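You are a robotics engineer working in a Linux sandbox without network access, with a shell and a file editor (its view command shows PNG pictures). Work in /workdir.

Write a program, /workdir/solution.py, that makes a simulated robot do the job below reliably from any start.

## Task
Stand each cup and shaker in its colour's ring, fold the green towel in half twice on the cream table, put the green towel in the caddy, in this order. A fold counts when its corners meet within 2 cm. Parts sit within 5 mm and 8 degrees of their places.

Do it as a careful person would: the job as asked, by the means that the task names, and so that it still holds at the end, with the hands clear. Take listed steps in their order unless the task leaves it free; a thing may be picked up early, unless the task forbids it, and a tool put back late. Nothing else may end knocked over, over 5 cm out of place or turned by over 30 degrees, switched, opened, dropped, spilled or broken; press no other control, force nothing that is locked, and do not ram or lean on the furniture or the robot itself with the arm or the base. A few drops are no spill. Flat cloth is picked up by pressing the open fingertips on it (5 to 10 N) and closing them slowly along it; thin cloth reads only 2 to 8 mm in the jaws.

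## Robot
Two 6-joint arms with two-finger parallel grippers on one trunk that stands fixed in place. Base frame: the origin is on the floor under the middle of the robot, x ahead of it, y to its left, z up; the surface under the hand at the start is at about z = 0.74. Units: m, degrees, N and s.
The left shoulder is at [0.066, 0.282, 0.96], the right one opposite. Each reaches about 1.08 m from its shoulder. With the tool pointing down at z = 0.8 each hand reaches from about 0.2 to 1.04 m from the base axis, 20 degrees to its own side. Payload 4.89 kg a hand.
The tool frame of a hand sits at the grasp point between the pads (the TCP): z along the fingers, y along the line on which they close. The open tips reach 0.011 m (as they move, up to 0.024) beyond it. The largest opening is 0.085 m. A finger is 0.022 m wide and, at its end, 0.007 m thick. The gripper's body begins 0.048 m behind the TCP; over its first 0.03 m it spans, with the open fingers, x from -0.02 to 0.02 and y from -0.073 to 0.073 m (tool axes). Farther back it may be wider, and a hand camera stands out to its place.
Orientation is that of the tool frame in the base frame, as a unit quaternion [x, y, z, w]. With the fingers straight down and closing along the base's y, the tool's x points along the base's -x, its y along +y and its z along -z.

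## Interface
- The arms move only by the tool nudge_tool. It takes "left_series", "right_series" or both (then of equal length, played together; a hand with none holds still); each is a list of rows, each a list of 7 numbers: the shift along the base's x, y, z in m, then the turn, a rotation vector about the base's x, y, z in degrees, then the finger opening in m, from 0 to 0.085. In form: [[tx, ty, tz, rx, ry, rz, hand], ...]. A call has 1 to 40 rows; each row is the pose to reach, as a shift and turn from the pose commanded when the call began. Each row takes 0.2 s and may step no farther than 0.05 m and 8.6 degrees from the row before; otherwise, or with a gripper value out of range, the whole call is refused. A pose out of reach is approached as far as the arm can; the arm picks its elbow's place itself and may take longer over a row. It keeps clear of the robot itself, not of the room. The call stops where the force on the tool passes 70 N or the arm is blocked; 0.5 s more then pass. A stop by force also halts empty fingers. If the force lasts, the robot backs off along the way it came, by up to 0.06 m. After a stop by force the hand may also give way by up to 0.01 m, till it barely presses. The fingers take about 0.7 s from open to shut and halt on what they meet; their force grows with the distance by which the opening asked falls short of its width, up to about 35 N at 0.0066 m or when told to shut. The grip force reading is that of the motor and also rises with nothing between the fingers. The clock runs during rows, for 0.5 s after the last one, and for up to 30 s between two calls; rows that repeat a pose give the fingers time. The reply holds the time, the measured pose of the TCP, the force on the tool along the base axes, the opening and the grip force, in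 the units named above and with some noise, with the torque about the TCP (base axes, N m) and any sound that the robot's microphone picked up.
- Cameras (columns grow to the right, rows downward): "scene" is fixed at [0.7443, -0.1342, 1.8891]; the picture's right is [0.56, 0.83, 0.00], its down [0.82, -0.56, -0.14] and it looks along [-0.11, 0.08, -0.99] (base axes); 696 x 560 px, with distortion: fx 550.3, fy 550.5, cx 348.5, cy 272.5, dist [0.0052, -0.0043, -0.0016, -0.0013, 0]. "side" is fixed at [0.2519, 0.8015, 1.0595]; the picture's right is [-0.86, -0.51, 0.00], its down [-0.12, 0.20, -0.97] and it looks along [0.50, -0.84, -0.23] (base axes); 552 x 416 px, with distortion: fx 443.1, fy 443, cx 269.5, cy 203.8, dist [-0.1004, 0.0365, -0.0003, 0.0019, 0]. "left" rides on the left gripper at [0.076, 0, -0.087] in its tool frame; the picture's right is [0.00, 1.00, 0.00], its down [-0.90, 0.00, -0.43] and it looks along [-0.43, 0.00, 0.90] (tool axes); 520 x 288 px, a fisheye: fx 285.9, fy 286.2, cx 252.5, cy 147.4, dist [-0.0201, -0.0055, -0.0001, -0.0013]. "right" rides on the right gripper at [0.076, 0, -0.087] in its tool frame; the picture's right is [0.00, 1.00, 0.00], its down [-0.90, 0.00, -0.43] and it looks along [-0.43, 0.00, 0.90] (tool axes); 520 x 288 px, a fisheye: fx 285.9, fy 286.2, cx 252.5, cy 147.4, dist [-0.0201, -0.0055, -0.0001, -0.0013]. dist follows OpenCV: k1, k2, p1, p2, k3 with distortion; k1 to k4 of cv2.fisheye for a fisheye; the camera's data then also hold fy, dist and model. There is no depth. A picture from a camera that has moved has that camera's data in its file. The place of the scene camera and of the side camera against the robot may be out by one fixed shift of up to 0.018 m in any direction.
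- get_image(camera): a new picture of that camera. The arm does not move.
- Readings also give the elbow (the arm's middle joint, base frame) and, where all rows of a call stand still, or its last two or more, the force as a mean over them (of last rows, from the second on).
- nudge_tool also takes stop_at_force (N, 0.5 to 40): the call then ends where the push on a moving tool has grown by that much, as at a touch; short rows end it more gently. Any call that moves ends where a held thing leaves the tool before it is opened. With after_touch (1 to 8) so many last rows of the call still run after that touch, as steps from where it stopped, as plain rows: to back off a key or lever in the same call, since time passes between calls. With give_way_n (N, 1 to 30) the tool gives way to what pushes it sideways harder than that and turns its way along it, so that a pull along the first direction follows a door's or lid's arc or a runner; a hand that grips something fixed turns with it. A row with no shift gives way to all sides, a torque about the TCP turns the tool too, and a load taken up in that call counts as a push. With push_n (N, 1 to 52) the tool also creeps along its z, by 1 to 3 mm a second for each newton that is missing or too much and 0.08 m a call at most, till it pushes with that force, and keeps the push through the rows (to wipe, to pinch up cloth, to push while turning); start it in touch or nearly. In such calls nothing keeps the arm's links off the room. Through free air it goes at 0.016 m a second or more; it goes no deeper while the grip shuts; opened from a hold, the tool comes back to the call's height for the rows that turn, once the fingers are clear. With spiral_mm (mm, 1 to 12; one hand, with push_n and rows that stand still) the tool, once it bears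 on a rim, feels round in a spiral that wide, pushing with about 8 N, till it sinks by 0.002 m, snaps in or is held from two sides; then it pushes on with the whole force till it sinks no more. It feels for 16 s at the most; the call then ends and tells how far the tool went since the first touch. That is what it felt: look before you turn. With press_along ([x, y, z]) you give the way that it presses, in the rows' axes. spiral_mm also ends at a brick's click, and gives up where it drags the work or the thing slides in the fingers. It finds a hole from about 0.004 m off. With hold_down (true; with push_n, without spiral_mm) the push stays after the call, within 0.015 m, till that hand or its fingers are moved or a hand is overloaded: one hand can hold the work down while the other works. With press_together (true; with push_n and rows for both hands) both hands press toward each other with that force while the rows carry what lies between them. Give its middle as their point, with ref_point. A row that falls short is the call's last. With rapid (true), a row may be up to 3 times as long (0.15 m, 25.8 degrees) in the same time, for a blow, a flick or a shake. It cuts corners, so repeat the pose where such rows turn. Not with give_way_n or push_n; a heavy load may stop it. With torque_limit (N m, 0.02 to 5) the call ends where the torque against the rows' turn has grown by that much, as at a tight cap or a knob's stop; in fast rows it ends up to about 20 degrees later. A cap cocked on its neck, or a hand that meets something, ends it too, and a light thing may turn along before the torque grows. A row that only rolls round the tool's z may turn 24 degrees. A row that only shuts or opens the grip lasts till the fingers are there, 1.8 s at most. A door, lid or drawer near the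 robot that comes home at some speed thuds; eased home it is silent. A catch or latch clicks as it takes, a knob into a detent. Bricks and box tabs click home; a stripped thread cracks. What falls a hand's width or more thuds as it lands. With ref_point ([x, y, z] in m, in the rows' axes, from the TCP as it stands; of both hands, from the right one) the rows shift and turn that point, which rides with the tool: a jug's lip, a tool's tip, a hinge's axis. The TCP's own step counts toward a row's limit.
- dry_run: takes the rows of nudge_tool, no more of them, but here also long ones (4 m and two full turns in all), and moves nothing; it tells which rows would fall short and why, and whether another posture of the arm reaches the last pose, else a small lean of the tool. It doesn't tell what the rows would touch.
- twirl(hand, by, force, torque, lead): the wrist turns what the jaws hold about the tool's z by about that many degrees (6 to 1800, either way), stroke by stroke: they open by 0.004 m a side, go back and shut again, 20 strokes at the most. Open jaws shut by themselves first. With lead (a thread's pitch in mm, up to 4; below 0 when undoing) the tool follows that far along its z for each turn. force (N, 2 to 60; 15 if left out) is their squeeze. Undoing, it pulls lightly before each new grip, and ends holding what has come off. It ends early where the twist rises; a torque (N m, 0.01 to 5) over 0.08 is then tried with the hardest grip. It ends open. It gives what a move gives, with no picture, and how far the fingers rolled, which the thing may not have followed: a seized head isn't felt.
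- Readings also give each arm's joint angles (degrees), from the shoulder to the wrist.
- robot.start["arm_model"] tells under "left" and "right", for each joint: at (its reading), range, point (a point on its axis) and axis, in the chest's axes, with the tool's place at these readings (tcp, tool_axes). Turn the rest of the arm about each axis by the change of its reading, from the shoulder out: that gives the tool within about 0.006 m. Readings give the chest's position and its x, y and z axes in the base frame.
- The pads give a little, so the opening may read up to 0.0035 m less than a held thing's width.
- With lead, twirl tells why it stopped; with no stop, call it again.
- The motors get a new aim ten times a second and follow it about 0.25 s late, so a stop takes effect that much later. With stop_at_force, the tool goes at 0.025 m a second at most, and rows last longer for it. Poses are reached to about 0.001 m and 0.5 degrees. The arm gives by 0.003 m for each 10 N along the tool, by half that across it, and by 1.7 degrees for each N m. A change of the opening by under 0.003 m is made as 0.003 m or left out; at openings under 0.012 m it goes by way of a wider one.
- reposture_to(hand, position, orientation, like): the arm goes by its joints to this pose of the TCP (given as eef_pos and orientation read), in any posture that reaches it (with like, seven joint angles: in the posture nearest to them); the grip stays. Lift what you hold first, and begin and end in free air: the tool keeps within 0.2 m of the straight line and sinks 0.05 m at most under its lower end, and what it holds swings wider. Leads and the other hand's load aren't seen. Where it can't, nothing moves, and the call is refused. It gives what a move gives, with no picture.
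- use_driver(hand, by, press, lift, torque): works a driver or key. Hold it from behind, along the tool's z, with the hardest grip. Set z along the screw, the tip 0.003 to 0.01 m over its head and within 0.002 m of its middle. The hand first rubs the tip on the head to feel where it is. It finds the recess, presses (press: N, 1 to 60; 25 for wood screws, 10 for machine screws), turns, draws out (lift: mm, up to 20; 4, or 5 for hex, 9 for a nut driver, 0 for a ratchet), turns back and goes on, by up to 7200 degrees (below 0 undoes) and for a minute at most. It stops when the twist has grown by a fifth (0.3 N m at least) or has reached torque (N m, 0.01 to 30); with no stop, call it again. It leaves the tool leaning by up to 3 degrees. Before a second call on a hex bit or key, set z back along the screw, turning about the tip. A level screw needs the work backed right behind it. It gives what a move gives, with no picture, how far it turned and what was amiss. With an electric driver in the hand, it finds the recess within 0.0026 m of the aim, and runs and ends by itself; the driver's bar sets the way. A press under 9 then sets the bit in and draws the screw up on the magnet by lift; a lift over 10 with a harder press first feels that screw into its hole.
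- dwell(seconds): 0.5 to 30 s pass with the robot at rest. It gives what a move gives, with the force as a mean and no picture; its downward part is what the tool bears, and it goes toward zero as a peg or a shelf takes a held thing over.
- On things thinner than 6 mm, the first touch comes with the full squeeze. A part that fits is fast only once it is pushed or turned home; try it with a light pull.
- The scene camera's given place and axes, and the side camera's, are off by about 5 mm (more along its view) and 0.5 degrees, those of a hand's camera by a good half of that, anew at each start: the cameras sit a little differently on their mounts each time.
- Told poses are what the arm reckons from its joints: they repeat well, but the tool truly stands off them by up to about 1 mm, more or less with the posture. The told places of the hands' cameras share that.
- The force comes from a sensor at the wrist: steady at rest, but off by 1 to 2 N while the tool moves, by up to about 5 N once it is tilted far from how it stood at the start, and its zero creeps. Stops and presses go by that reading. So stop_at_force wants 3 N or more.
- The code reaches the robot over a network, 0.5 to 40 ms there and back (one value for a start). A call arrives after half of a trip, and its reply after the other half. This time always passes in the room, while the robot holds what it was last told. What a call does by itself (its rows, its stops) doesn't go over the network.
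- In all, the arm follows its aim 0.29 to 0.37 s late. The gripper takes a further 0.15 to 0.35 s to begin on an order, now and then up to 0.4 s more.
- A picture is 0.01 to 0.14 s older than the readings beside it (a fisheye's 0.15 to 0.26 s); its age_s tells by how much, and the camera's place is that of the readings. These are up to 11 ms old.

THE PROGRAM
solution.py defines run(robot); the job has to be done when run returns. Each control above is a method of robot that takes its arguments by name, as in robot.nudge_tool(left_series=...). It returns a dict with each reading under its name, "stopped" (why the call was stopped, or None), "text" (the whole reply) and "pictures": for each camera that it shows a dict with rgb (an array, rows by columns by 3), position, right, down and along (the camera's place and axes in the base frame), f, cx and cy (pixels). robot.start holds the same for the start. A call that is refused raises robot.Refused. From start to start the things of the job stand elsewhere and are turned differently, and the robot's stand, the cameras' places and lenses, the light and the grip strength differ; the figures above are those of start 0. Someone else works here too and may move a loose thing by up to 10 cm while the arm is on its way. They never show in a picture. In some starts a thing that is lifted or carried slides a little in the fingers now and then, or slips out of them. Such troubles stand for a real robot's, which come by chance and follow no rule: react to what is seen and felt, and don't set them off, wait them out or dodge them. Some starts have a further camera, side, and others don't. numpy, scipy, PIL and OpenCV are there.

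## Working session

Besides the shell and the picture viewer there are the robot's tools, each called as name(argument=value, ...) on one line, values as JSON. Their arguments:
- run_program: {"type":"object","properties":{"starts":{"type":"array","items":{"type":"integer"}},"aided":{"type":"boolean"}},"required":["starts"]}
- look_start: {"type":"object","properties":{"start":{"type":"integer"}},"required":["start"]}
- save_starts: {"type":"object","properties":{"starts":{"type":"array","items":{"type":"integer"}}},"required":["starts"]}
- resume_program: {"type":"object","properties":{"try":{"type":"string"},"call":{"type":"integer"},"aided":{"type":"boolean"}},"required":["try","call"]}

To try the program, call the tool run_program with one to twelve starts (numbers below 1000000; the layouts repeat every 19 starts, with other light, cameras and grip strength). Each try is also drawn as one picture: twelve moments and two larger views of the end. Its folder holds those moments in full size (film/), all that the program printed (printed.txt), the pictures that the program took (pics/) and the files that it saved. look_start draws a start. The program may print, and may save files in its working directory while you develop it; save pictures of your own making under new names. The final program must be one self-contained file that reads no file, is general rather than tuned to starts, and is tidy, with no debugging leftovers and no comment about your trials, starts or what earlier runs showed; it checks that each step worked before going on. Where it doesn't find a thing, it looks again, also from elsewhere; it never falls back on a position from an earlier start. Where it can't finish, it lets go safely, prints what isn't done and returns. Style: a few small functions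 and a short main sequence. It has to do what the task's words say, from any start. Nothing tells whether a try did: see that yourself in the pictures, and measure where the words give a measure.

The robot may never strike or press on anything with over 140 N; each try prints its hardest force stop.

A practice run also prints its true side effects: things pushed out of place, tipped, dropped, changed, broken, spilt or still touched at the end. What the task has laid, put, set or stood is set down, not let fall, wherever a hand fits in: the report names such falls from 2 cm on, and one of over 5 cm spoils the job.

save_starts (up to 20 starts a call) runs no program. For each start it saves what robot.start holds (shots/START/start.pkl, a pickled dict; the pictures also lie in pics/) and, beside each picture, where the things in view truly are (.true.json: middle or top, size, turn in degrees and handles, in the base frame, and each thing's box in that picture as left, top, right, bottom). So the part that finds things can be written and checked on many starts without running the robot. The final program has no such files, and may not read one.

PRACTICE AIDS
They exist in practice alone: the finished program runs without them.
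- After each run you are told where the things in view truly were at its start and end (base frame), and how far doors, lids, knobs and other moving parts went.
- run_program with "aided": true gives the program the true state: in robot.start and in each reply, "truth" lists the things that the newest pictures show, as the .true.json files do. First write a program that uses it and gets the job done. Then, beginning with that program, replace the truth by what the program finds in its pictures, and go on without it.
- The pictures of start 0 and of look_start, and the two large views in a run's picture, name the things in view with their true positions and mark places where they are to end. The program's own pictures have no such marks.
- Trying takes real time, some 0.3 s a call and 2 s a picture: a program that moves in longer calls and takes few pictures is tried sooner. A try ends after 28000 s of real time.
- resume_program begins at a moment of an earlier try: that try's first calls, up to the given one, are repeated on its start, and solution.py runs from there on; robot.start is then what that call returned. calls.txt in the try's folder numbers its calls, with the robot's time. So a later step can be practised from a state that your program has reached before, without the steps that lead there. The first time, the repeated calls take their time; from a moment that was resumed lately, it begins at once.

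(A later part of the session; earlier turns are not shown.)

```bash
cd /workdir; cat src/cloth.py
```

```text
# ---------------------------------------------------------------- seeing the towel

LONG, SHORT = 0.472, 0.333
DIAGONAL = np.hypot(LONG, SHORT)


def filled(green):
    return cv2.morphologyEx(green.astype(np.uint8), cv2.MORPH_CLOSE, disc(6))


class Outline:
    """The towel's shape on the table, as all the views together leave it."""

    def __init__(self, views, table, z=TABLE_Z + 0.002):
        self.grid = grid = Grid(table, TABLE_HALF + 0.02, 0.002)
        clear, like = (np.array([grid.view(v.picture, image(v), z) for v in views])
                       for image in (lambda v: v.clear, lambda v: v.likeness("towel")))
        hidden = clear < 0.99
        nearest = np.argmin([norm(grid.xy - v.picture["position"][:2]) for v in views] + 9 * hidden, axis=0)
        self.green = np.take_along_axis(like * ~hidden, nearest[None], axis=0)[0]
        patches = filled(self.green > 0.5)
        for green, unknown in zip(like, hidden):
            patches &= cv2.dilate(filled((green > 0.3) | unknown), disc(2))
        contours = cv2.findContours(patches, cv2.RETR_EXTERNAL, cv2.CHAIN_APPROX_NONE)[0]
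        if not contours or max(map(cv2.contourArea, contours)) * grid.cell ** 2 < 0.002:
            raise Unseen("the towel is not in view")
        contour = max(contours, key=cv2.contourArea)
        self.mask = cv2.drawContours(np.zeros_like(patches), [contour], -1, 1, -1)
        self.rim = grid.xy[contour[:, 0, 1], contour[:, 0, 0]]
        self.points = grid.xy[self.mask > 0]
        self.area = len(self.points) * grid.cell ** 2
        self.centre = self.points.mean(axis=0)

    def extreme(self, way):
        return self.rim[np.argmax(heading(way) @ self.rim.T, axis=-1)]

    def inward(self, tip):
        return unit(self.points[norm(self.points - tip) < 0.045].mean(axis=0) - tip)

    def squareness(self, tip):
        """Up to 1, how much that tip looks like a corner of the towel that lies flat and free."""
        around = Grid((0, 0), 0.04, 0.002).xy.reshape(-1, 2)
        around = around[norm(around) < 0.04]
        inside = unit(around) @ self.inward(tip) > np.sqrt(0.5)
        spots = tip + around - 0.003 * self.inward(tip)
        return np.where(inside, self.grid.read(self.green, spots), -self.grid.read(self.mask, spots)).sum() / inside.sum()

    def tips(self):
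        """The points that stick out, those most like a free corner first."""
        tips = np.unique(self.extreme(np.arange(0, 360, 10)), axis=0)
        return sorted(tips, key=lambda tip: -self.squareness(tip) - 2 * norm(tip - self.centre))

    def stripe_bearing(self, xy):
        """Which way, from -90 to 90, the stripes run around that point."""
        gx, gy = np.gradient(cv2.GaussianBlur(self.green, (0, 0), 1.0)) * cv2.erode(self.mask, disc(3))
        near = norm(self.grid.xy - xy) < 0.07
        return bearing([(gy * gy - gx * gx)[near].sum(), -2 * (gx * gy)[near].sum()]) / 2

    def corners(self):
        """Where its four straight sides meet, counterclockwise and starting with a longer side."""
        body = self.grid.xy[cv2.morphologyEx(self.mask, cv2.MORPH_OPEN, disc(14)) > 0]
        box = cv2.boxPoints(cv2.minAreaRect((body if len(body) else self.rim).astype(np.float32))).astype(float)
        box = np.roll(box, int(norm(box[1] - box[0]) < norm(box[2] - box[1])), axis=0)
        normals, levels = [], []
        for a, b in zip(box, np.roll(box, -1, axis=0)):
            along, inside = (self.rim - a) @ unit(b - a), (self.rim - a) @ across(unit(b - a))
            side = self.rim[(abs(inside - 0.02) < 0.03) & (abs(along - norm(b - a) / 2) < 0.38 * norm(b - a))]
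            line = cv2.fitLine(1000 * (side if len(side) > 9 else np.array([a, b])), cv2.DIST_L1, 0, 0.01, 0.01).ravel()
            normals.append(across(line[:2]))
            levels.append(normals[-1] @ line[2:] / 1000 - np.sign(normals[-1] @ (self.centre - a)) * self.grid.cell / 2)
        return np.array([np.linalg.lstsq([normals[i - 1], normals[i]], [levels[i - 1], levels[i]])[0] for i in range(4)], float)

    def flaws(self, long, short):
        """How much is missing at each corner, and by how much each side differs from that of such a rectangle."""
        corners = self.corners()
        return cKDTree(self.points).query(corners)[0], norm(np.roll(corners, -1, axis=0) - corners) - (long, short, long, short)

    def edge(self, way):
        """The ends, one for each hand, of the edge that faces that way."""
        return {h: self.extreme(way - 45 * SIDE[h]) for h in HANDS}

    def edge_length(self, way):
        return norm(np.subtract(*self.edge(way).values()))

    def long_sides(self):
        """The longer sides, left and right, each as its near and its far corner."""
        sides = sorted(self.corners().reshape(2, 2, 2), key=lambda side: -side[:, 1].sum())
        return {h: side[np.argsort(side[:, 0])] for h, side in zip(HANDS, sides)}
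```

```bash
cd /workdir; cat src/dev.py src/full.py src/only.py src/exp17.py; cat sm.sh; cat cr.py
```

```text
# ---- development only
import time, pickle, builtins
_LOG = open('log.txt', 'a')
_T0 = time.time()
def log(*a):
    _LOG.write(' '.join(str(np.round(x, 4).tolist()) if isinstance(x, (np.ndarray, float)) else str(x) for x in a) + '\n'); _LOG.flush()
class Spy:
    def __init__(s, robot):
        s.r = robot; s.start = robot.start; s.Refused = robot.Refused; s.n = 0; s.truth = {}; s.last = robot.start
        s.note(robot.start)
    def note(s, o):
        for x in o.get('truth', []) or []:
            s.truth[x['name'] + (' top' if 'top' in x and x['name'] == 'caddy' else '')] = x
    def __getattr__(s, name):
        f = getattr(s.r, name)
        def call(**kw):
            t = time.time(); s.n += 1
            o = f(**kw); s.note(o)
            if name == 'get_image':
                p = dict(o['pictures'][kw['camera']]); p['rgb'] = cv2.imencode('.png', p['rgb'][:, :, ::-1])[1]
                with open('shots.pkl', 'ab') as fh:
                    pickle.dump(dict(n=s.n, cam=kw['camera'], pic=p, truth=o.get('truth'), read={k: v for k, v in s.last.items() if k not in ('pictures', 'text', 'truth')}, tag=TAG[0]), fh)
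                tw = [x for x in o.get('truth') or [] if 'own_corners' in x]
                log('#%d' % s.n, 'pic', kw['camera'], TAG[0], *([tw[0]['own_corners'], tw[0]['lies_open']] if tw and ('towel' in TAG[0] or TAG[0].startswith('T')) else []))
            elif 't' in o:
                s.last = o
                hs = [h for h in HANDS if h + '_series' in kw] or HANDS
                log('#%d' % s.n, name[:5], 't=%.1f real=%.0f' % (o['t'], time.time() - _T0), {k: v for k, v in kw.items() if 'series' not in k} or '', (o['stopped'] or '')[:90],
                    *['| %s %s F%s w%.4f' % (h[0], o[h + '_eef_pos'], o[h + '_force'], o[h + '_width']) for h in hs], *[l for l in o['text'].split('\n') if 'sound' in l or 'heard' in l])
            return o
        return call
TAG = ['']
def tag(t):
    TAG[0] = t; log('==', t)

import os, functools, traceback
START = int(os.getcwd().split('start')[-1].split('_')[0]) if 'start' in os.getcwd() else 0
def _short(x):
    if isinstance(x, (np.ndarray, float)): return str(np.round(x, 3).tolist())
    if isinstance(x, dict): return '{' + ', '.join(f'{k}: {_short(v)}' for k, v in x.items()) + '}'
    if isinstance(x, (list, tuple)): return '(' + ', '.join(map(_short, x)) + ')'
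    if type(x).__name__ == 'Piece': return f'{x.name} {_short(x.centre)} {_short(x.axis)}'
    return str(x) if isinstance(x, (str, int, bool, type(None))) else ''
def trace(*names):
    for name in names:
        def wrap_(f, name=name):
            def g(*a, **k):
                old = TAG[0]; TAG[0] = old + '/' + name; log('==', TAG[0], *map(_short, a), _short(k) if k else '')
                try:
                    r = f(*a, **k)
                    if r is not None and _short(r): log('=>', name, _short(r))
                    return r
                except Exception as e:
                    log('!!', name, type(e).__name__, e); raise
                finally: TAG[0] = old
            return g
        globals()[name] = wrap_(globals()[name])
def NOTE(*a): log('NOTE', *a)

# ---- logging of a whole run (development only)
def mm(x): return np.round(1e3 * np.asarray(x)).astype(int).tolist()
def tc3(room): return np.array(room.robot.truth['green towel']['own_corners']) if 'green towel' in room.robot.truth else np.zeros((4, 3))
def apart(c): return mm([norm(c[i] - c[j]) for i, j in ((0, 1), (2, 3), (0, 3), (1, 2), (0, 2), (1, 3))])
class Enough(Exception): pass
ROOM = []; CUT = [4300]
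_print = print
def print(*a): log('PRINT', *a); _print(*a)
_init = Room.__init__
def init(s, robot):
    _init(s, Spy(robot)); ROOM.append(s); pickle.dump((s.table, s.white, s.mount), open('room.pkl', 'wb'))
Room.__init__ = init
_look = Room.look
def look(s, *c):
    if time.time() - _T0 > CUT[0]: raise Enough()
    return _look(s, *c)
Room.look = look
_flaws = Outline.flaws
def flaws(s, long, short):
    r = _flaws(s, long, short); c = tc3(ROOM[0])
    log('STATE', [x[0] for x in SIZES].index(long), TAG[0].split('/')[-1], 'area %.2f' % (s.area / long / short), *map(mm, r), 'true', apart(c), 'z', mm(c[:, 2] - 0.741)); return r
Outline.flaws = flaws
_turn = turn_abreast
def turn_abreast(room, goal):
    _turn(room, goal)
    if TAG[0].endswith('/fold'):
        room.pictures('scene'); c = tc3(room); m = (room.at['left'][:3] + room.at['right'][:3]) / 2
        way = bearing(room.at['left'] - room.at['right']) - 90
        log('NOTE hang', [mm(np.append(turned(p[:2] - m[:2], -way), p[2] - m[2])) for p in c])
_release = release
def release(room, hands, *a):
    if TAG[0].endswith('/fold'):
        room.pictures('scene', *HANDS); c = tc3(room); m = (room.at['left'][:2] + room.at['right'][:2]) / 2; way = bearing(room.at['left'] - room.at['right']) - 90
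        log('NOTE laid', [mm(np.append(turned(p[:2] - m, -way), p[2] - 0.741)) for p in c], np.round(room.at['left'][3:5]), np.round(room.at['right'][3:5]))
    _release(room, hands, *a)
_stretch = stretch
def stretch(room, *a):
    r = _stretch(room, *a); room.pictures('scene'); c = tc3(room)
    log('NOTE span', r, *[mm(norm(c - room.at[h][:3])) for h in HANDS]); return r
trace('pinch', 'find_towel', 'pinch_a_tip', 'take_tail', 'take_diagonal', 'take_short_edge', 'lay_flat', 'turn_over', 'fold', 'stow', 'check_stowed', 'let_go_of_towel',
      'move_piece', 'take', 'look_closely', 'insert', 'bring', 'look_in_hand', 'set_down', 'put_aside', 'locate_pieces', 'locate_caddy', 'check_rings')
_stand, _away, _run = stand_pieces, put_towel_away, run
def stand_pieces(room):
    tag('P'); _stand(room); log('PIECES DONE')
_note = Room.note
def note(s, p):
    _note(s, p); log('NOTED', _short(p), p.name in s.placed)
Room.note = note
def put_towel_away(room):
    tag('T'); _away(room); log('TOWEL DONE', apart(tc3(room)), mm(tc3(room) - tc3(room).mean(0)))
def run(robot):
    try: _run(robot); AFTER(ROOM[0])
    except Enough: log('ENOUGH')
def AFTER(room): pass

def stand_pieces(room):
    tag('P'); room.overview(); locate_caddy(room)
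def check_rings(room): pass
_outline_in = outline_in
def outline_in(room, views, *a):
    t = room.robot.truth.get('herb shaker')
    if t:
        c = np.array(t['centre']); P = [Piece('green', 'cup', c + d, UP) for d in (0.004 * UP, -0.004 * UP)] if c[2] > 0.775 else [Piece('green', 'cup', c, a) for a in np.eye(3)[:2]]
        views = [v.without([p.cloud() for p in P]) for v in views]
    return _outline_in(room, views, *a)

CUT[0] = 2500
_length = Outline.edge_length
def edge_length(s, way):
    r = _length(s, way); log('NOTE edge', way, TAG[0].split('/')[-1], mm(r), 'far', mm(_length(s, 0)), 'area %.2f' % (s.area / LONG / SHORT), 'true', apart(tc3(ROOM[0])), 'z', mm(tc3(ROOM[0])[:, 2] - 0.741)); return r
Outline.edge_length = edge_length
trace('unroll')
LAYERS = []; FOLDS = [None]; COUNT = [0]
_turn2 = turn_abreast
def turn_abreast(room, goal):
    _turn2(room, goal)
    if TAG[0].endswith('/fold') and FOLDS[0] == 0:
        c = tc3(room); LAYERS[:] = sorted(([0, 3], [1, 2]), key=lambda e: -c[e, :2].mean(0) @ heading(315))
_fold = fold
def fold(room, outline, folds):
    FOLDS[0] = folds
    try: return _fold(room, outline, folds)
    finally: FOLDS[0] = None
_pinch = pinch
def pinch(room, P):
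    if FOLDS[0] != 1: return _pinch(room, P)
    v = START + COUNT[0]; COUNT[0] += 1
    w, hands = (0.03, 0.044)[v % 2], (('left',), HANDS)[v // 2 % 2]
    c0 = tc3(room)[:, :2]; n = heading(315); low, top = [sorted(e, key=lambda i: c0[i] @ across(n)) for e in LAYERS]
    u = unit(c0[top[1]] - c0[top[0]]); n = -across(u)
    def drawn():
        room.pictures('scene', 'left'); c = tc3(room)[:, :2]; return np.ravel([mm((c[e] - c0[e]) @ u * (1, -1)) for e in (top, low)]).tolist()
    def widths(): return [round(1e3 * room.width(h), 1) for h in HANDS]
    _pinch(room, P); w1, d1 = widths(), drawn()
    room.move({h: [raised(room.at[h], -0.007)] for h in hands})
    nip(room, {h: replace(room.pinches[h], opening=w) for h in hands}, 0.009)
    w2, d2 = widths(), drawn()
    p = P['left'].xy
    log('RATCHET', mm(w), '+'.join(hands), 'inset', mm([(p - c0[e].mean(0)) @ n for e in (top, low)]), 'off', mm([(p - c0[e].mean(0)) @ u for e in (top, low)]), 'first', w1, d1, 'second', w2, d2)
    if holding(room) != list(HANDS): raise Mishap('lost in ratchet')
def put_towel_away(room):
    tag('T')
    for attempt in range(6):
        try:
            outline = lay_out(room)
            for folds in (0, 1):
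                outline = fold(room, outline, folds)
                check_fold(outline, folds + 1, 0.003)
            log('TOWEL folded', apart(tc3(room)))
            if COUNT[0] >= 2:
                locate_caddy(room); stow(room, outline); check_stowed(room); log('TOWEL DONE', apart(tc3(room))); return
        except Mishap as e: print('Trying again:', e); let_go_of_towel(room)
#!/bin/bash
# summary of towel stages
r=$1; shift
for d in ${@:-$(ls -d runs/${r}_start* | sed 's/.*start//')}; do echo "--- $d"; grep -E '^(NOTE span|STATE|RATCHET|NOTE edge .* (T|unroll) |NOTE edge 90|PRINT Try|AGAIN|TOWEL|ENOUGH|IRON)' runs/${r}_start$d/log.txt | sed 's/NOTE //; s/, / /g' | cut -c1-150; done
import glob,re,sys,numpy as np
nums=lambda s:[float(x) for x in re.findall(r'-?\d+\.?\d*',s)]
for f in sorted(g for r in sys.argv[1:] for g in glob.glob('runs/%s_*/log.txt'%r)):
    spans=[];st=[];edge=None
    for l in open(f):
        if l.startswith('PRINT Try'): 
            if st: break
            spans=[('re',)]
        if l.startswith('NOTE span') and len(nums(l))==9: v=nums(l); spans.append((v[0],np.array(v[1:5]),np.array(v[5:9])))
        if l.startswith('STATE'):
            v=nums(l.split('area')[1]); st.append((int(l.split()[1]),v))
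            if st[-1][0]==2: break
    re_=spans and spans[0]==('re',); spans=[s for s in spans if len(s)>1]
    if len(spans)<2 or not st: continue
    d,s=spans[-2],spans[-1]; dia={int(d[1].argmin()),int(d[2].argmin())}; sh={int(s[1].argmin()),int(s[2].argmin())}
    order=[*(dia&sh),*(sh-dia),*(dia-sh),*({0,1,2,3}-dia-sh)]
    dist=np.minimum(d[1],d[2]); dist2=np.minimum(s[1],s[2])
    out='%s%s n%d K/E/R/F=%s d%s'%(f.split('/')[1].replace('_start',' '),'*' if re_ else ' ',len(spans)-1,''.join(map(str,order)),[int(dist[order[0]]),int(dist2[order[1]]),int(dist[order[2]])])
    s0=[v for k,v in st if k==0]; s1=[v for k,v in st if k==1]; s2=[v for k,v in st if k==2]
    def z(v): return ' '.join('%2d'%v[15+i] for i in order)
    v=s0[0]; KE,RF=(v[11],v[12]) if order[0] in (0,3) else (v[12],v[11])
    out+=' | S0 z %s KE %d RF %d to%d'%(z(v),KE,RF,len(s0))
    if s1: v=s1[0]; KF,ER=(v[9],v[10]) if order[0] in (0,1) else (v[10],v[9]); out+=' | S1 z %s KF %2d ER %2d'%(z(v),KF,ER)
    if s2: v=s2[0]; out+=' | S2 %d'%max(v[9:15])
    print(out)
```

```bash
cd /workdir; cat src/core.py src/room.py src/move.py
```

```text
"""Stands the cups and shakers in their rings, folds the towel twice and lays it in the caddy."""
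from collections import Counter
from contextlib import suppress
from copy import copy
from dataclasses import dataclass, replace

import cv2
import numpy as np
from scipy import ndimage
from scipy.optimize import linear_sum_assignment
from scipy.spatial import cKDTree
from scipy.spatial.transform import Rotation as Rot

HANDS = ("left", "right")
SIDE = {"left": 1.0, "right": -1.0}
OTHER = {"left": "right", "right": "left"}
UP = np.array([0.0, 0.0, 1.0])
TABLE_Z = 0.74
TABLE_HALF = np.array([0.4, 0.6])
FULL_OPEN = 0.085


class Failed(Exception):
    """A step did not work and cannot be repaired."""


class Mishap(Exception):
    """A step did not work and can be begun again."""


class Unseen(Mishap):
    """What was looked for is not in the pictures."""


def norm(v):
    return np.linalg.norm(v, axis=-1)


def unit(v):
    v = np.asarray(v, float)
    return v / np.maximum(norm(v), 1e-12)[..., None]


def dot(a, b):
    return (a * b).sum(axis=-1)


def heading(degrees):
    return np.stack([np.cos(np.radians(degrees)), np.sin(np.radians(degrees))], axis=-1)


def bearing(v):
    return np.degrees(np.arctan2(np.asarray(v)[..., 1], np.asarray(v)[..., 0]))


def wrap(degrees, period=360.0):
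    return (degrees + period / 2) % period - period / 2


def across(v):
    return np.stack([-v[..., 1], v[..., 0]], axis=-1)


def turned(xy, degrees):
    xy, (c, s) = np.asarray(xy, float), heading(degrees)
    return c * xy + s * across(xy)


def at_height(xy, z):
    xy = np.asarray(xy, float)[..., :2]
    return np.concatenate([xy, np.broadcast_to(z, xy.shape[:-1])[..., None]], axis=-1)


# ---------------------------------------------------------------- arms
# A pose is [x, y, z, lean_x, lean_y, yaw, opening]: the tool hangs straight down, is turned by
# yaw about the vertical, and then its wrist leans toward (lean_x, lean_y) by that many degrees.

DOWN = Rot.from_quat([0, 1, 0, 0])


def pose(xy, z, yaw=0.0, opening=FULL_OPEN, lean=(0.0, 0.0)):
    return np.array([xy[0], xy[1], z, lean[0], lean[1], yaw, opening], float)


def leaning(lean):
    return Rot.from_rotvec(at_height(across(lean), 0.0), degrees=True)


def rotation(q):
    return leaning(q[..., 3:5]) * Rot.from_rotvec(q[..., 5:6] * UP, degrees=True) * DOWN


def pose_of(position, turn, opening, near_yaw=0.0):
    back = -turn.apply(UP)
    lean = unit(back[..., :2]) * np.degrees(np.arccos(np.clip(back[..., 2:], -1, 1)))
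    yaw = near_yaw + wrap(bearing((leaning(-lean) * turn).apply([-1, 0, 0])) - near_yaw)
    return np.concatenate([position, lean, np.stack(np.broadcast_arrays(yaw, opening), axis=-1)], axis=-1)


def shifted(q, by):
    q = q.copy()
    q[..., :np.shape(by)[-1]] += by
    return q


def raised(q, by):
    return shifted(q, np.multiply.outer(by, UP))


def opened(q, opening):
    q = q.copy()
    q[..., 6] = opening
    return q


def tip_reach(opening):
    """How far the fingertips stand beyond the TCP."""
    return np.sqrt(0.0575 ** 2 - (opening / 2 - 0.0055) ** 2) - 0.033


class Rig:
    """Moves both arms through lists of poses and keeps track of where they were sent."""

    def __init__(self, robot):
        self.robot = robot
        self.reply = robot.start
        self.at = {h: pose((0, 0), 0, opening=min(robot.start[h + "_width"], FULL_OPEN)) for h in HANDS}
        self.at = {h: self.measured(h) for h in HANDS}

    def measured(self, hand):
        turn = Rot.from_quat(self.reply[hand + "_orientation"])
        return pose_of(self.reply[hand + "_eef_pos"], turn, self.at[hand][6], self.at[hand][5])

    def width(self, hand):
        return self.reply[hand + "_width"]

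    def force(self, hand):
        return np.array(self.reply.get(hand + "_mean force", self.reply[hand + "_force"]))

    def move(self, paths, step=0.048, hold=0, **options):
        """Plays {hand: [poses]} together; returns why it ended early, or None."""
        hands = list(paths)
        last, rows = np.array([self.at[h] for h in hands]), []
        for i in range(max(len(path) for path in paths.values())):
            goal = np.array([paths[h][min(i, len(paths[h]) - 1)] for h in hands])
            d = goal - last
            n = max(norm(d[:, :3]).max() / step, np.hypot(norm(d[:, 3:5]), 1.3 * d[:, 5]).max() / 8.3, 1)
            n = int(np.ceil(n - 1e-6))
            rows += [last + d * k / n for k in range(1, n + 1)]
            last = goal
        rows += rows[-1:] * hold
        while rows:
            swing = [abs(row - rows[0])[:, 3:6].sum(axis=1).max() for row in rows[:40]]
            count = next((i for i, s in enumerate(swing) if s > 160), len(swing))
            stop = self.play(hands, np.array(rows[:count]), options)
            if stop:
                return stop
            rows = rows[count:]
        return None

    def play(self, hands, rows, options):
        series = {}
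        for i, h in enumerate(hands):
            turns = (rotation(rows[:, i]) * rotation(self.at[h]).inv()).as_rotvec(degrees=True)
            series[h + "_series"] = np.column_stack(
                [rows[:, i, :3] - self.at[h][:3], turns, np.clip(rows[:, i, 6], 0, FULL_OPEN)]).tolist()
        try:
            self.reply = self.robot.nudge_tool(**series, **options)
        except self.robot.Refused as refusal:
            return f"refused: {refusal}"
        stop = self.reply["stopped"]
        for i, h in enumerate(hands):
            self.at[h] = rows[np.argmin(norm(rows[:, i, :3] - self.reply[h + "_eef_pos"])) if stop else -1, i].copy()
            self.at[h][6] = rows[-1, i, 6]
            real = self.measured(h)
            off = norm(real[:3] - self.at[h][:3])
            if off > 0.008 or (rotation(real) * rotation(self.at[h]).inv()).magnitude() > 0.07:
                stop = stop or "fell short"
            if stop or (off > 0.0007 and norm(self.force(h)) < 3):
                self.at[h] = real
        return stop

    def go(self, hand, *path, **options):
        return self.move({hand: path}, **options)

    def grip(self, hands, opening):
        self.move({h: [opened(self.at[h], opening)] for h in hands})

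    def pictures(self, *cameras):
        self.reply = self.robot.dwell(seconds=0.5)
        return [self.robot.get_image(camera=camera)["pictures"][camera] for camera in cameras]


def hand_spheres(opening):
    """Spheres (x, y, z, radius in the tool frame) that enclose fingers, palm, camera and wrist."""
    half, tip = opening / 2, tip_reach(opening)
    finger = [(x, half + r, tip - back, r) for x in (-0.007, 0.007)
              for back, r in ((0.004, 0.004), (0.016, 0.005), (0.03, 0.007))]
    finger += [(0, half + 0.013, tip - 0.046, 0.015), (0, 0.03 + 0.55 * half, -0.068, 0.021)]
    body = [(0, 0, -0.09, 0.04), (0, 0, -0.14, 0.042), (0, 0, -0.19, 0.046), (0, 0, -0.255, 0.06),
            (0.082, 0, -0.1, 0.027), (0.05, 0, -0.12, 0.025)]
    return np.array(finger + [(x, -y, z, r) for x, y, z, r in finger] + body)


def shoulder(hand):
    return np.array([0.06, SIDE[hand] * 0.42, 0.96])


def arm_shape(hand, poses):
    """For each pose: the spheres of hand and wrist, their radii, the reach left and the last joint's angle."""
    axes = rotation(poses).as_matrix()
    wrist = poses[:, :3] - 0.242 * axes[:, :, 2]
    out = (wrist - shoulder(hand))[:, :2]
    swing = bearing(out) + SIDE[hand] * np.degrees(np.arcsin(np.minimum(0.134 / norm(out), 1)))
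    lateral = at_height(across(heading(swing)), 0.0)
    ahead = unit(np.cross(axes[:, :, 2], lateral))
    knee = wrist - 0.1 * ahead
    forearm = knee + SIDE[hand] * 0.127 * lateral
    local = hand_spheres(poses[0, 6])
    centres = np.concatenate([poses[:, None, :3] + np.einsum("nij,kj->nki", axes, local[:, :3]),
                              np.stack([knee, forearm, forearm + SIDE[hand] * 0.02 * lateral], axis=1)], axis=1)
    roll = np.degrees(np.arccos(np.clip(-dot(axes[:, :, 0], ahead), -1, 1)))
    return (centres, np.append(local[:, 3], [0.06, 0.06, 0.05]), 0.817 - norm(forearm - shoulder(hand)),
            np.maximum(roll, abs(poses[:, 5] - swing)))


IMPOSSIBLE = 10.0


def risk(hand, poses, table, clouds=()):
    """A cost for each pose: 0 with room to spare all round, IMPOSSIBLE or more where it cannot be taken."""
    centres, radii, reach, roll = arm_shape(hand, poses)
    x, y, z = np.moveaxis(centres - at_height(table, TABLE_Z), -1, 0)
    walls = (np.minimum(TABLE_HALF[0] - x, y + TABLE_HALF[1]) - radii).min(axis=1)
    floor = (z - radii - 0.08 * (y > TABLE_HALF[1])).min(axis=1)
    margins = [(walls - 0.005) / 0.06, floor / 0.004, (reach - 0.004) / 0.035, (0.655 - reach) / 0.025, (168 - roll) / 20]
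    for tree, wanted in clouds:
        margins.append((tree.query(centres, distance_upper_bound=0.1)[0] - radii).min(axis=1) / wanted)
    lack = np.clip(1 - np.array(margins), 0, 5)
    return (lack ** 2).sum(axis=0) + IMPOSSIBLE * (lack > 1).any(axis=0)


def facing(hand, xy):
    """The yaw at which the last joint of that arm is in the middle of its range."""
    out = np.asarray(xy)[..., :2] - shoulder(hand)[:2]
    return bearing(out) + SIDE[hand] * np.degrees(np.arcsin(np.minimum(0.134 / norm(out), 1)))


# ---------------------------------------------------------------- what is where

class Room(Rig):
    """The robot with its cameras calibrated, and what is known about the things on the table."""

    def __init__(self, robot):
        super().__init__(robot)
        pictures = robot.start["pictures"]
        self.table = find_table(pictures["scene"])
        self.white = table_colours(pictures, self.table)
        self.mount = {h: find_mount([pictures[h]], [self.measured(h)]) for h in HANDS}
        self.grid = Grid(self.table, TABLE_HALF + 0.02, 0.005)
        self.board = self.towel = np.zeros(self.grid.xy.shape[:2], bool)
        self.caddy = self.rings = None
        self.loose, self.placed, self.pinches = {}, set(), {}
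        self.folded = self.stowed = False

    def look(self, *cameras):
        views = []
        for camera, picture in zip(cameras, self.pictures(*cameras)):
            hands = {h: opened(self.measured(h), min(self.width(h), FULL_OPEN)) for h in HANDS}
            if camera in HANDS:
                picture = mounted(picture, hands[camera], self.mount[camera])
            views.append(View(picture, self.white[camera], hands.values()))
        return views

    def travel(self, hand, goal):
        return self.go(hand, *route(self.at[hand], goal, self.table))

    def park(self, *hands):
        rests = {h: rest_pose(h, self.table) for h in hands}
        paths = {h: route(self.at[h], q, self.table) for h, q in rests.items() if norm(self.at[h][:3] - q[:3]) > 0.01}
        if paths:
            self.move(paths)

    def overview(self):
        self.park(*HANDS)
        views = self.look("scene")
        self.note_flat_things(views)
        return views

    def note_flat_things(self, views):
        """Keeps track of where the towel and the board lie."""
        seen = sum(self.grid.view(view.picture, view.clear, TABLE_Z) for view in views) > 0.99
        teal = overhead(self.grid, views, lambda view: view.likeness("board") * view.clear, TABLE_Z + 0.008) > 0.45
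        self.towel = towel_mask(self.grid, views, TABLE_Z + 0.005)
        self.board = np.where(seen & ~self.towel, ndimage.binary_opening(teal, iterations=3), self.board)

    def seated(self, piece):
        """The piece standing in its ring."""
        return replace(piece, sunk=PLATE_Z - CADDY_FLOOR).resting(self.caddy.world(RINGS[self.rings[piece.name]]), UP, PLATE_Z)

    def note(self, piece):
        self.forget(piece)
        if piece.tilt < 8 and norm((piece.centre - self.seated(piece).centre) * (1, 1, 0.5)) < 0.006:
            self.placed.add(piece.name)
        else:
            self.loose[piece.name] = replace(piece, sunk=0.0)

    def forget(self, piece):
        self.loose.pop(piece.name, None)
        self.placed.discard(piece.name)

    def missing(self):
        return [piece for piece in PIECES if piece.name not in self.loose and piece.name not in self.placed]

    def others(self, piece=None):
        known = [*self.loose.values(), *(self.seated(p) for p in PIECES if p.name in self.placed)]
        return [other for other in known if piece is None or other.name != piece.name]

    def clouds(self, piece=None):
        """What a hand has to keep clear of while it handles that piece, and by how much."""
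        others = [other.cloud() for other in self.others(piece)]
        return [(cKDTree(self.caddy.cloud()), 0.004)] + ([(cKDTree(np.vstack(others)), 0.012)] if others else [])

    def in_caddy(self, xy):
        return (abs(turned(xy - self.caddy.centre, -self.caddy.yaw)) < CADDY_HALF).all(axis=-1)

    def clearance(self, taken=False):
        """For each cell of the grid, how far it lies inside the free part of the table."""
        taken = taken | self.board | self.in_caddy(self.grid.xy) | (abs(self.grid.xy - self.table) > TABLE_HALF).any(axis=-1)
        return (ndimage.distance_transform_edt(~taken) - ndimage.distance_transform_edt(taken)) * self.grid.cell


def look_around(room, spot, distance=0.28, yaws=(-90, 0, 90)):
    """Views of that spot from several sides, by the nearer hand."""
    hand = "left" if spot[1] > room.table[1] else "right"
    room.park(OTHER[hand])
    views = []
    for yaw in sorted(yaws, key=lambda yaw: yaw * np.sign(room.at[hand][5] + 1e-3), reverse=True):
        q = view_pose(hand, at_height(spot, TABLE_Z + 0.025), distance, yaw, room.table)
        if q is not None and not room.travel(hand, q):
            views += room.look(hand)
    return views


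def locate_caddy(room):
    """Finds the caddy in the overview and measures it from near by."""
    for distance in (0.25, 0.3, 0.2):
        rough = find_caddy(room.overview(), Grid(room.table, TABLE_HALF, 0.004), np.arange(-180, 180, 6))
        views = look_around(room, rough.world(RINGS.mean(axis=0)), distance, [0])
        if views:
            room.caddy = find_caddy(views, Grid(rough.centre, 0.3, 0.004), rough.yaw + np.arange(-9, 10, 3))
            room.caddy, agreement = room.caddy.fitted([views[0].without([p.cloud() for p in room.others()])])
            if agreement > 0.6:
                room.rings = room.rings or room.caddy.ring_numbers(views[0])
                return
    raise Failed("the caddy's rings were not found")


def search_spots(room, hint):
    """Where to look for missing pieces: near the hint, where the overview shows their colours, then everywhere."""
    if hint is not None:
        yield hint
    views = room.overview()
    area = ~room.towel & ~room.in_caddy(room.grid.xy) & (abs(room.grid.xy - room.table) < TABLE_HALF - 0.02).all(axis=-1)
    spots = [spot for p in room.missing() if p.colour in HUES for spot in likely_spots(p.colour, views, room.grid, area, 1)]
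    if spots:
        yield from [np.median(spots, axis=0), *spots]
    yield from (room.table + (x, y) for y in (0.42, 0.14, -0.14, -0.42) for x in (-0.22, 0.0, 0.22))


def locate_pieces(room, hint):
    """Looks until it is known where every cup and shaker is."""
    visited = []
    for spot in search_spots(room, hint) if room.missing() else ():
        if any(norm(spot - other) < 0.06 for other in visited):
            continue
        visited.append(spot)
        views = look_around(room, spot)
        low, high = np.maximum(spot - 0.25, room.table - TABLE_HALF), np.minimum(spot + 0.25, room.table + TABLE_HALF)
        for piece in room.missing() if views else ():
            score, found = find_piece(piece, views, Grid((low + high) / 2, (high - low) / 2, 0.005), room.others())
            if score > 0.25:
                room.note(found)
        if not room.missing():
            return
    if room.missing():
        raise Failed("not found: " + ", ".join(piece.name for piece in room.missing()))


# ---------------------------------------------------------------- getting about

TRAVEL_Z = 0.905


def over(q):
    return raised(q, np.maximum(TRAVEL_Z - q[..., 2], 0))


def route(start, goal, table):
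    """Up, away from the walls, across and down."""
    def inside(q):
        xy = np.minimum(np.maximum(q[:2], table + (-1, 0.19 - TABLE_HALF[1])), table + (TABLE_HALF[0] - 0.17, 1))
        return shifted(q, xy - q[:2])
    if abs(goal[5] - start[5]) < 10 and norm(goal[:2] - start[:2]) < 0.05:
        return [goal]
    return [over(start), inside(over(start)), inside(over(goal)), over(goal), goal]


LEANS = np.array([(0, 0)] + [tilt * heading(a) for tilt in range(5, 70, 5) for a in range(0, 360, 15)])


def eased(hand, q, table, clouds=()):
    """The pose with as much more lean as the arm needs to reach it and to keep off the walls."""
    poses = np.tile(q, (len(LEANS), 1))
    poses[:, 3:5] += LEANS
    return poses[np.argmin(risk(hand, poses, table, clouds) + 0.012 * norm(LEANS) + IMPOSSIBLE * (norm(poses[:, 3:5]) > 66))]


def rest_pose(hand, table):
    return pose((0.42, table[1] + {"left": 0.48, "right": -0.32}[hand]), 1.0)


def view_pose(hand, target, distance, yaw, table):
    """A safe pose from which the hand's camera has the target in the clear part of its picture."""
    leans = [(0, 0)] + [tilt * heading(a) for tilt in (10, 20, 30, 40) for a in range(0, 360, 30)]
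    poses = np.array([pose(target, 0, yaw, FULL_OPEN, lean) for lean in leans])
    poses[:, :3] = target + rotation(poses).apply([0.15 * distance - 0.01, 0, -distance])
    poses[:, 5] = facing(hand, target) + np.clip(wrap(yaw - facing(hand, target)), -145, 145)
    cost = risk(hand, poses, table) + 0.01 * norm(poses[:, 3:5])
    return poses[np.argmin(cost)] if cost.min() < IMPOSSIBLE else None
```

```bash
cd /workdir; cat t_acc.py; head -c 5000 /tmp/acc.txt; cat t_f2.py; cat hooks3.py; cat hooks5.py; nproc
```

```text
from tw import *
import multiprocessing as mp
def mm(x): return np.round(1e3*np.asarray(x)).astype(int).tolist()
def job(run):
    out=[]
    for n,tag,cams,views,tr,T in looks(run):
        if not(tag.endswith('lay_flat') and len(cams)==2) or 'green towel' not in tr: continue
        V=views(); t=tr.get('herb shaker')
        try: o=Outline(V,T)
        except Mishap: continue
        c=np.array(tr['green towel']['own_corners']); S=o.long_sides()
        near=np.array([S[h][0] for h in HANDS]); far=np.array([S[h][1] for h in HANDS]); mid=near+LONG/2*unit(far-near)
        g=cKDTree(o.points).query(np.vstack([near,far]))[0]
        i=np.argsort(c[:,0])[:2]; i=i[np.argsort(-c[i,1])]; j=[k^1 for k in i]
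        w=norm(mid[0]-mid[1])
        out.append('%s#%-3d %s gap n %2d %2d f %2d %2d | edge %3d near %3d mid %3d | len %4d %4d | area %.2f || near off %2d %2d z %2d %2d | true near %d far %d'%(run[5:].replace('_start',' '),n,'to' if 'turn_over' in tag else 'sp',*mm(g),mm(o.edge_length(180)-SHORT),mm(norm(near[0]-near[1])-SHORT),mm(w-SHORT),*mm(norm(far-near)-LONG),o.area/LONG/SHORT,*mm(norm(c[i,:2]-near)),*mm(c[i,2]-0.741),mm(norm(c[i[0]]-c[i[1]])),mm(norm(c[j[0]]-c[j[1]]))))
    return out
if __name__=='__main__':
    runs=sorted(g for r in sys.argv[1:] for g in glob.glob('runs/%s_*'%r))
    with mp.Pool(4) as P: R=sum(P.map(job,runs),[])
    open('/tmp/acc.txt','w').write('\n'.join(R)+'\n')
029 101#73  sp gap n  7  4 f  1  3 | edge  -5 near   8 mid  -7 | len  -29  -46 | area 0.90 || near off  6  4 z  9  6 | true near 332 far 314
029 101#107 to gap n  3  6 f  1  3 | edge  -6 near   3 mid   1 | len  -71  -71 | area 0.85 || near off  6  8 z 14  5 | true near 328 far 332
029 101#125 to gap n  3  3 f  1 17 | edge   3 near   6 mid   2 | len  -50  -50 | area 0.90 || near off  2  2 z  0  0 | true near 337 far 329
029 101#145 to gap n  2  2 f  1  4 | edge   3 near   4 mid   1 | len  -54  -62 | area 0.88 || near off  3  3 z  0  1 | true near 336 far 330
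029 104#70  sp gap n  7  4 f 10  3 | edge   0 near   7 mid   0 | len  -47  -49 | area 0.90 || near off  3  1 z  0  0 | true near 337 far 277
029 104#107 to gap n  7  4 f  6  9 | edge  -2 near   6 mid   5 | len  -49  -80 | area 0.88 || near off  8  6 z 13 12 | true near 329 far 331
029 104#124 to gap n  5  5 f  2  3 | edge   2 near   7 mid   2 | len  -67  -75 | area 0.86 || near off  3  3 z  0  0 | true near 336 far 325
029 104#141 to gap n  8  5 f  3  2 | edge  -5 near   8 mid   4 | len  -52  -52 | area 0.90 || near off  8  5 z  8  8 | true near 331 far 332
029 108#166 sp gap n 12 13 f  1  7 | edge   3 near -16 mid -53 | len  -83  -24 | area 0.76 || near off 33 13 z  0  6 | true near 336 far 290
029 108#201 to gap n  2  2 f  1  1 | edge  -1 near  -1 mid  -1 | len  -63  -75 | area 0.86 || near off  4  0 z  0  0 | true near 330 far 330
029 108#219 to gap n  2  5 f  1  1 | edge  -1 near  -1 mid  -1 | len  -61  -54 | area 0.88 || near off  1  6 z  0  2 | true near 331 far 328
029 111#71  sp gap n 15  1 f 18  8 | edge -69 near -49 mid -53 | len  -57  -47 | area 0.74 || near off 62  7 z  9  0 | true near 236 far 254
029 111#107 to gap n  8  4 f  8 18 | edge  -4 near   5 mid   4 | len  -70  -70 | area 0.85 || near off  6  5 z  0  2 | true near 332 far 291
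029 111#125 to gap n  7  4 f  2 14 | edge  -1 near   6 mid   4 | len  -75  -66 | area 0.86 || near off  7  7 z  0  6 | true near 333 far 327
029 111#141 to gap n  2  2 f 15  8 | edge   1 near   5 mid   3 | len  -56  -56 | area 0.88 || near off  1  5 z  0  0 | true near 335 far 308
029 111#157 to gap n  6  6 f  1  3 | edge  -1 near   8 mid   6 | len  -56  -57 | area 0.89 || near off  7  9 z  0  6 | true near 333 far 333
029 113#84  sp gap n 14 30 f 16  0 | edge  -8 near -38 mid -61 | len  -55  -16 | area 0.75 || near off 79 32 z  0  0 | true near 330 far 143
029 113#120 to gap n 28  4 f 42 11 | edge -66 near -59 mid -19 | len -156 -169 | area 0.57 || near off 78  1 z 16  0 | true near 304 far 210
029 113#137 to gap n  4  3 f  0 11 | edge -80 near -76 mid -64 | len -100  -70 | area 0.67 || near off 14  3 z  0  0 | true near 253 far 316
029 113#153 to gap n  6  4 f  9  7 | edge -73 near -62 mid -65 | len  -64  -61 | area 0.70 || near off 37  3 z  1  3 | true near 231 far 219
029 113#170 to gap n  5 24 f  3  6 | edge -103 near -63 mid -63 | len  -62  -74 | area 0.68 || near off 67 44 z  0  0 | true near 173 far 208
029 113#186 to gap n  6  3 f  1  7 | edge  -9 near  -2 mid -45 | len  -57  -51 | area 0.77 || near off 10  1 z 21  0 | true near 325 far 202
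029 76#72  sp gap n 13  2 f  1  4 | edge   1 near  -4 mid -37 | len  -45  -45 | area 0.81 || near off 20  1 z  0  0 | true near 338 far 304
029 76#89  to gap n  6  4 f  1  4 | edge  -1 near   5 mid   0 | len  -57  -52 | area 0.88 || near off  7  4 z  0  1 | true near 335 far 334
029 78#71  sp gap n 11  2 f  9 11 | edge   3 near  10 mid  -9 | len  -64  -40 | area 0.86 || near off 13  8 z  0  0 | true near 337 far 318
029 78#88  to gap n  3  6 f  1  4 | edge  -3 near   0 mid   2 | len  -50  -52 | area 0.89 || near off  7 10 z  0 10 | true near 331 far 337
029 78#209 sp gap n 17  1 f 282  1 | edge  38 near -133 mid -203 | len  230 -200 | area 0.26 || near off 179 257 z  2 28 | true near 195 far 195
029 78#232 to gap n  1 37 f 70  5 | edge   7 near -89 mid -78 | len   10 -355 | area 0.35 || near off 309 76 z 12 14 | true near 148 far 414
029 78#251 to gap n  0 24 f  0 10 | edge  89 near -146 mid -144 | len -190  -74 | area 0.29 || near off 187 229 z 14 13 | true near 162 far 421
029 81#71  sp gap n 23  3 f  3  7 | edge   1 near  25 mid   1 | len  -48  -50 | area 0.91 || near off 22  2 z  0  0 | true near 338 far 279
029 81#87  to gap n 20  7 f  3  3 | edge  -9 near  17 mid   2 | len  -52  -49 | area 0.90 || near off 19  3 z  0  0 | true near 328 far 334
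029 81#103 to gap n 25  3 f  1  7 | edge   3 near  29 mid   4 | len  -53  -61 | area 0.89 || near off 25  0 z  0  0 | true near 338 far 325
029 90#141 sp gap n 24  5 f 52  1 | edge -151 near -138 mid -125 | len   15  -33 | area 0.61 || near off 119  6 z  5  0 | true near 222 far 157
029 90#177 to gap n  7 33 f  4  2 | edge -47 near   5 mid   0 | len  -46  -56 | area 0.88 || near off  7 59 z  9  0 | true near 285 far 313
029 90#195 to gap n  8  1 f  1  4 | edge  -3 near   6 mid   3 | len  -55  -59 | area 0.88 || near off  8 10 z  0  0 | true near 332 far 322
029 91#73  sp gap n  2  0 f 13  1 | edge   6 near   3 mid  -5 |from tw import *
import multiprocessing as mp, itertools
def mm(x): return np.round(1e3*np.asarray(x)).astype(int).tolist()
def job(run):
    out=[]
    for n,tag,cams,views,tr,T in looks(run):
        if not(tag.endswith('/fold') and cams==['left','right']) or 'green towel' not in tr: continue
        c=np.array(tr['green towel']['own_corners']); worst=max(norm(a-b) for a,b in itertools.combinations(c,2))
        if worst>0.06: continue
        V=views()
        try: o=Outline(V,T)
        except Mishap: continue
        C=o.corners(); C=np.roll(C,-np.argmax(C@heading(135)),axis=0)   # open, near right, closed, far left
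        g=cKDTree(o.points).query(C)[0]; e=norm(np.roll(C,-1,axis=0)-C)-(0.236,0.1665,0.236,0.1665)
        G,im=ortho(V,C.mean(0),(0.12,0.15),0.0007)
        for k,p in enumerate(c): cv2.circle(im,px(G,p),3,[(0,0,255),(0,255,255),(255,0,0),(255,0,255)][k],1)
        out.append((worst,'%s#%-3d true %2d xy %2d | gaps %2d %2d %2d %2d | near %3d right %3d far %3d left %3d | area %.2f z %s'%(run[5:].replace('_start',' '),n,1e3*worst,1e3*max(norm(a[:2]-b[:2]) for a,b in itertools.combinations(c,2)),*mm(g),*mm(e),o.area/LONG/SHORT*4,mm(c[:,2]-0.741)),show(im,'%s %d'%(run[5:].replace('_start',' '),1e3*worst))))
    return out
if __name__=='__main__':
    runs=sorted(g for r in sys.argv[1:] for g in glob.glob('runs/%s_*'%r))
    with mp.Pool(2) as P: R=sorted(sum(P.map(job,runs),[]),key=lambda r:r[0])
    print('\n'.join(r[1] for r in R)); montage('v/o.png',[r[2] for r in R][-20:],5,380)
exec(open('/workdir/hook0.py').read())
def run(robot):
    global look_at_towel, outline_in
    room=Room(robot); locate_caddy(room); room.placed={p.name for p in PIECES}; TAG[0]='T'; board=room.board.copy(); y=lane(room)
    SH=[(LONG-0.054,SHORT),0,None]
    _lat=look_at_towel
    def look_at_towel(room,xy,hands=HANDS):
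        try: _lat(room,xy,hands)
        except Mishap: pass
        room.board=board
        o=O(np.array(xy),SH[0],SH[1],room.table); c=np.array(xy)+np.array([turned(np.array(SH[0])*k/2,SH[1]) for k in ((1,1),(-1,1),(-1,-1),(1,-1))])
        room.robot.note=lambda o:None
        room.robot.truth['green towel']=dict(own_corners=at_height(c,0.741).tolist()); return o
    _l=Room.look; Room.look=lambda s,*c:_l(s)*len(c)
    _carry=carry; DM=[9]
    def play2(s,hands,rows,options,_p=Rig.play):
        if len(hands)==2:
            a,b=[arm_shape(h,rows[:,i]) for i,h in enumerate(hands)]
            d=(norm(a[0][:,:,None]-b[0][:,None])-a[1][:,None]-b[1]).min()
            if d<0.04: BAD.append('%s hands %.3f'%(TAG[0][-30:],d))
        return _p(s,hands,rows,options)
    Rig.play=play2
    for way in (90,-90):
        TAG[0]='T%d'%way
        try:
            SH[1]=0; o=look_at_towel(room,np.array([max(room.table[0]-0.115,0.62)-0.025,y])); SH[1]=90
            o=unroll(room,o,way); SH[1]=0; o=turn_over(room,o,90); o=turn_over(room,o,180)
        except Mishap as e: _print(way,e)
    room.grip(HANDS,0); room.pinches={h:edge_pinch(np.zeros(2),heading(-90*SIDE[h])) for h in HANDS}
    room.move(pair(room,np.array([0.5,y]),0.78,0.25,0) and {h:[q] for h,q in pair(room,np.array([0.5,y]),0.78,0.25,0).items()}); TAG[0]='st'
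    lay_flat(room,stretch(room, np.array([0.42, lane(room)]), 1.25, SHORT - 0.03, 0)-0.012)
    _print('lane %.2f'%y, room.table); [_print('   ',b) for b in BAD[:8]]
exec(open('/workdir/hook0.py').read())
def lay_out(room):
    room.robot.note=lambda o:None
    room.robot.truth['green towel']=dict(own_corners=at_height(np.array([0.55,0.0])+turned(np.array([(-0.118,0.166),(-0.119,0.166),(-0.119,-0.166),(-0.118,-0.166)]),315),0.741).tolist())
    return O(np.array([0.6,0.0]),(LONG-0.054,SHORT),0,room.table)
def look_at_towel(room,xy,hands=HANDS): return O(np.array([0.55,0.0]),SIZES[1],45,room.table)
2
```

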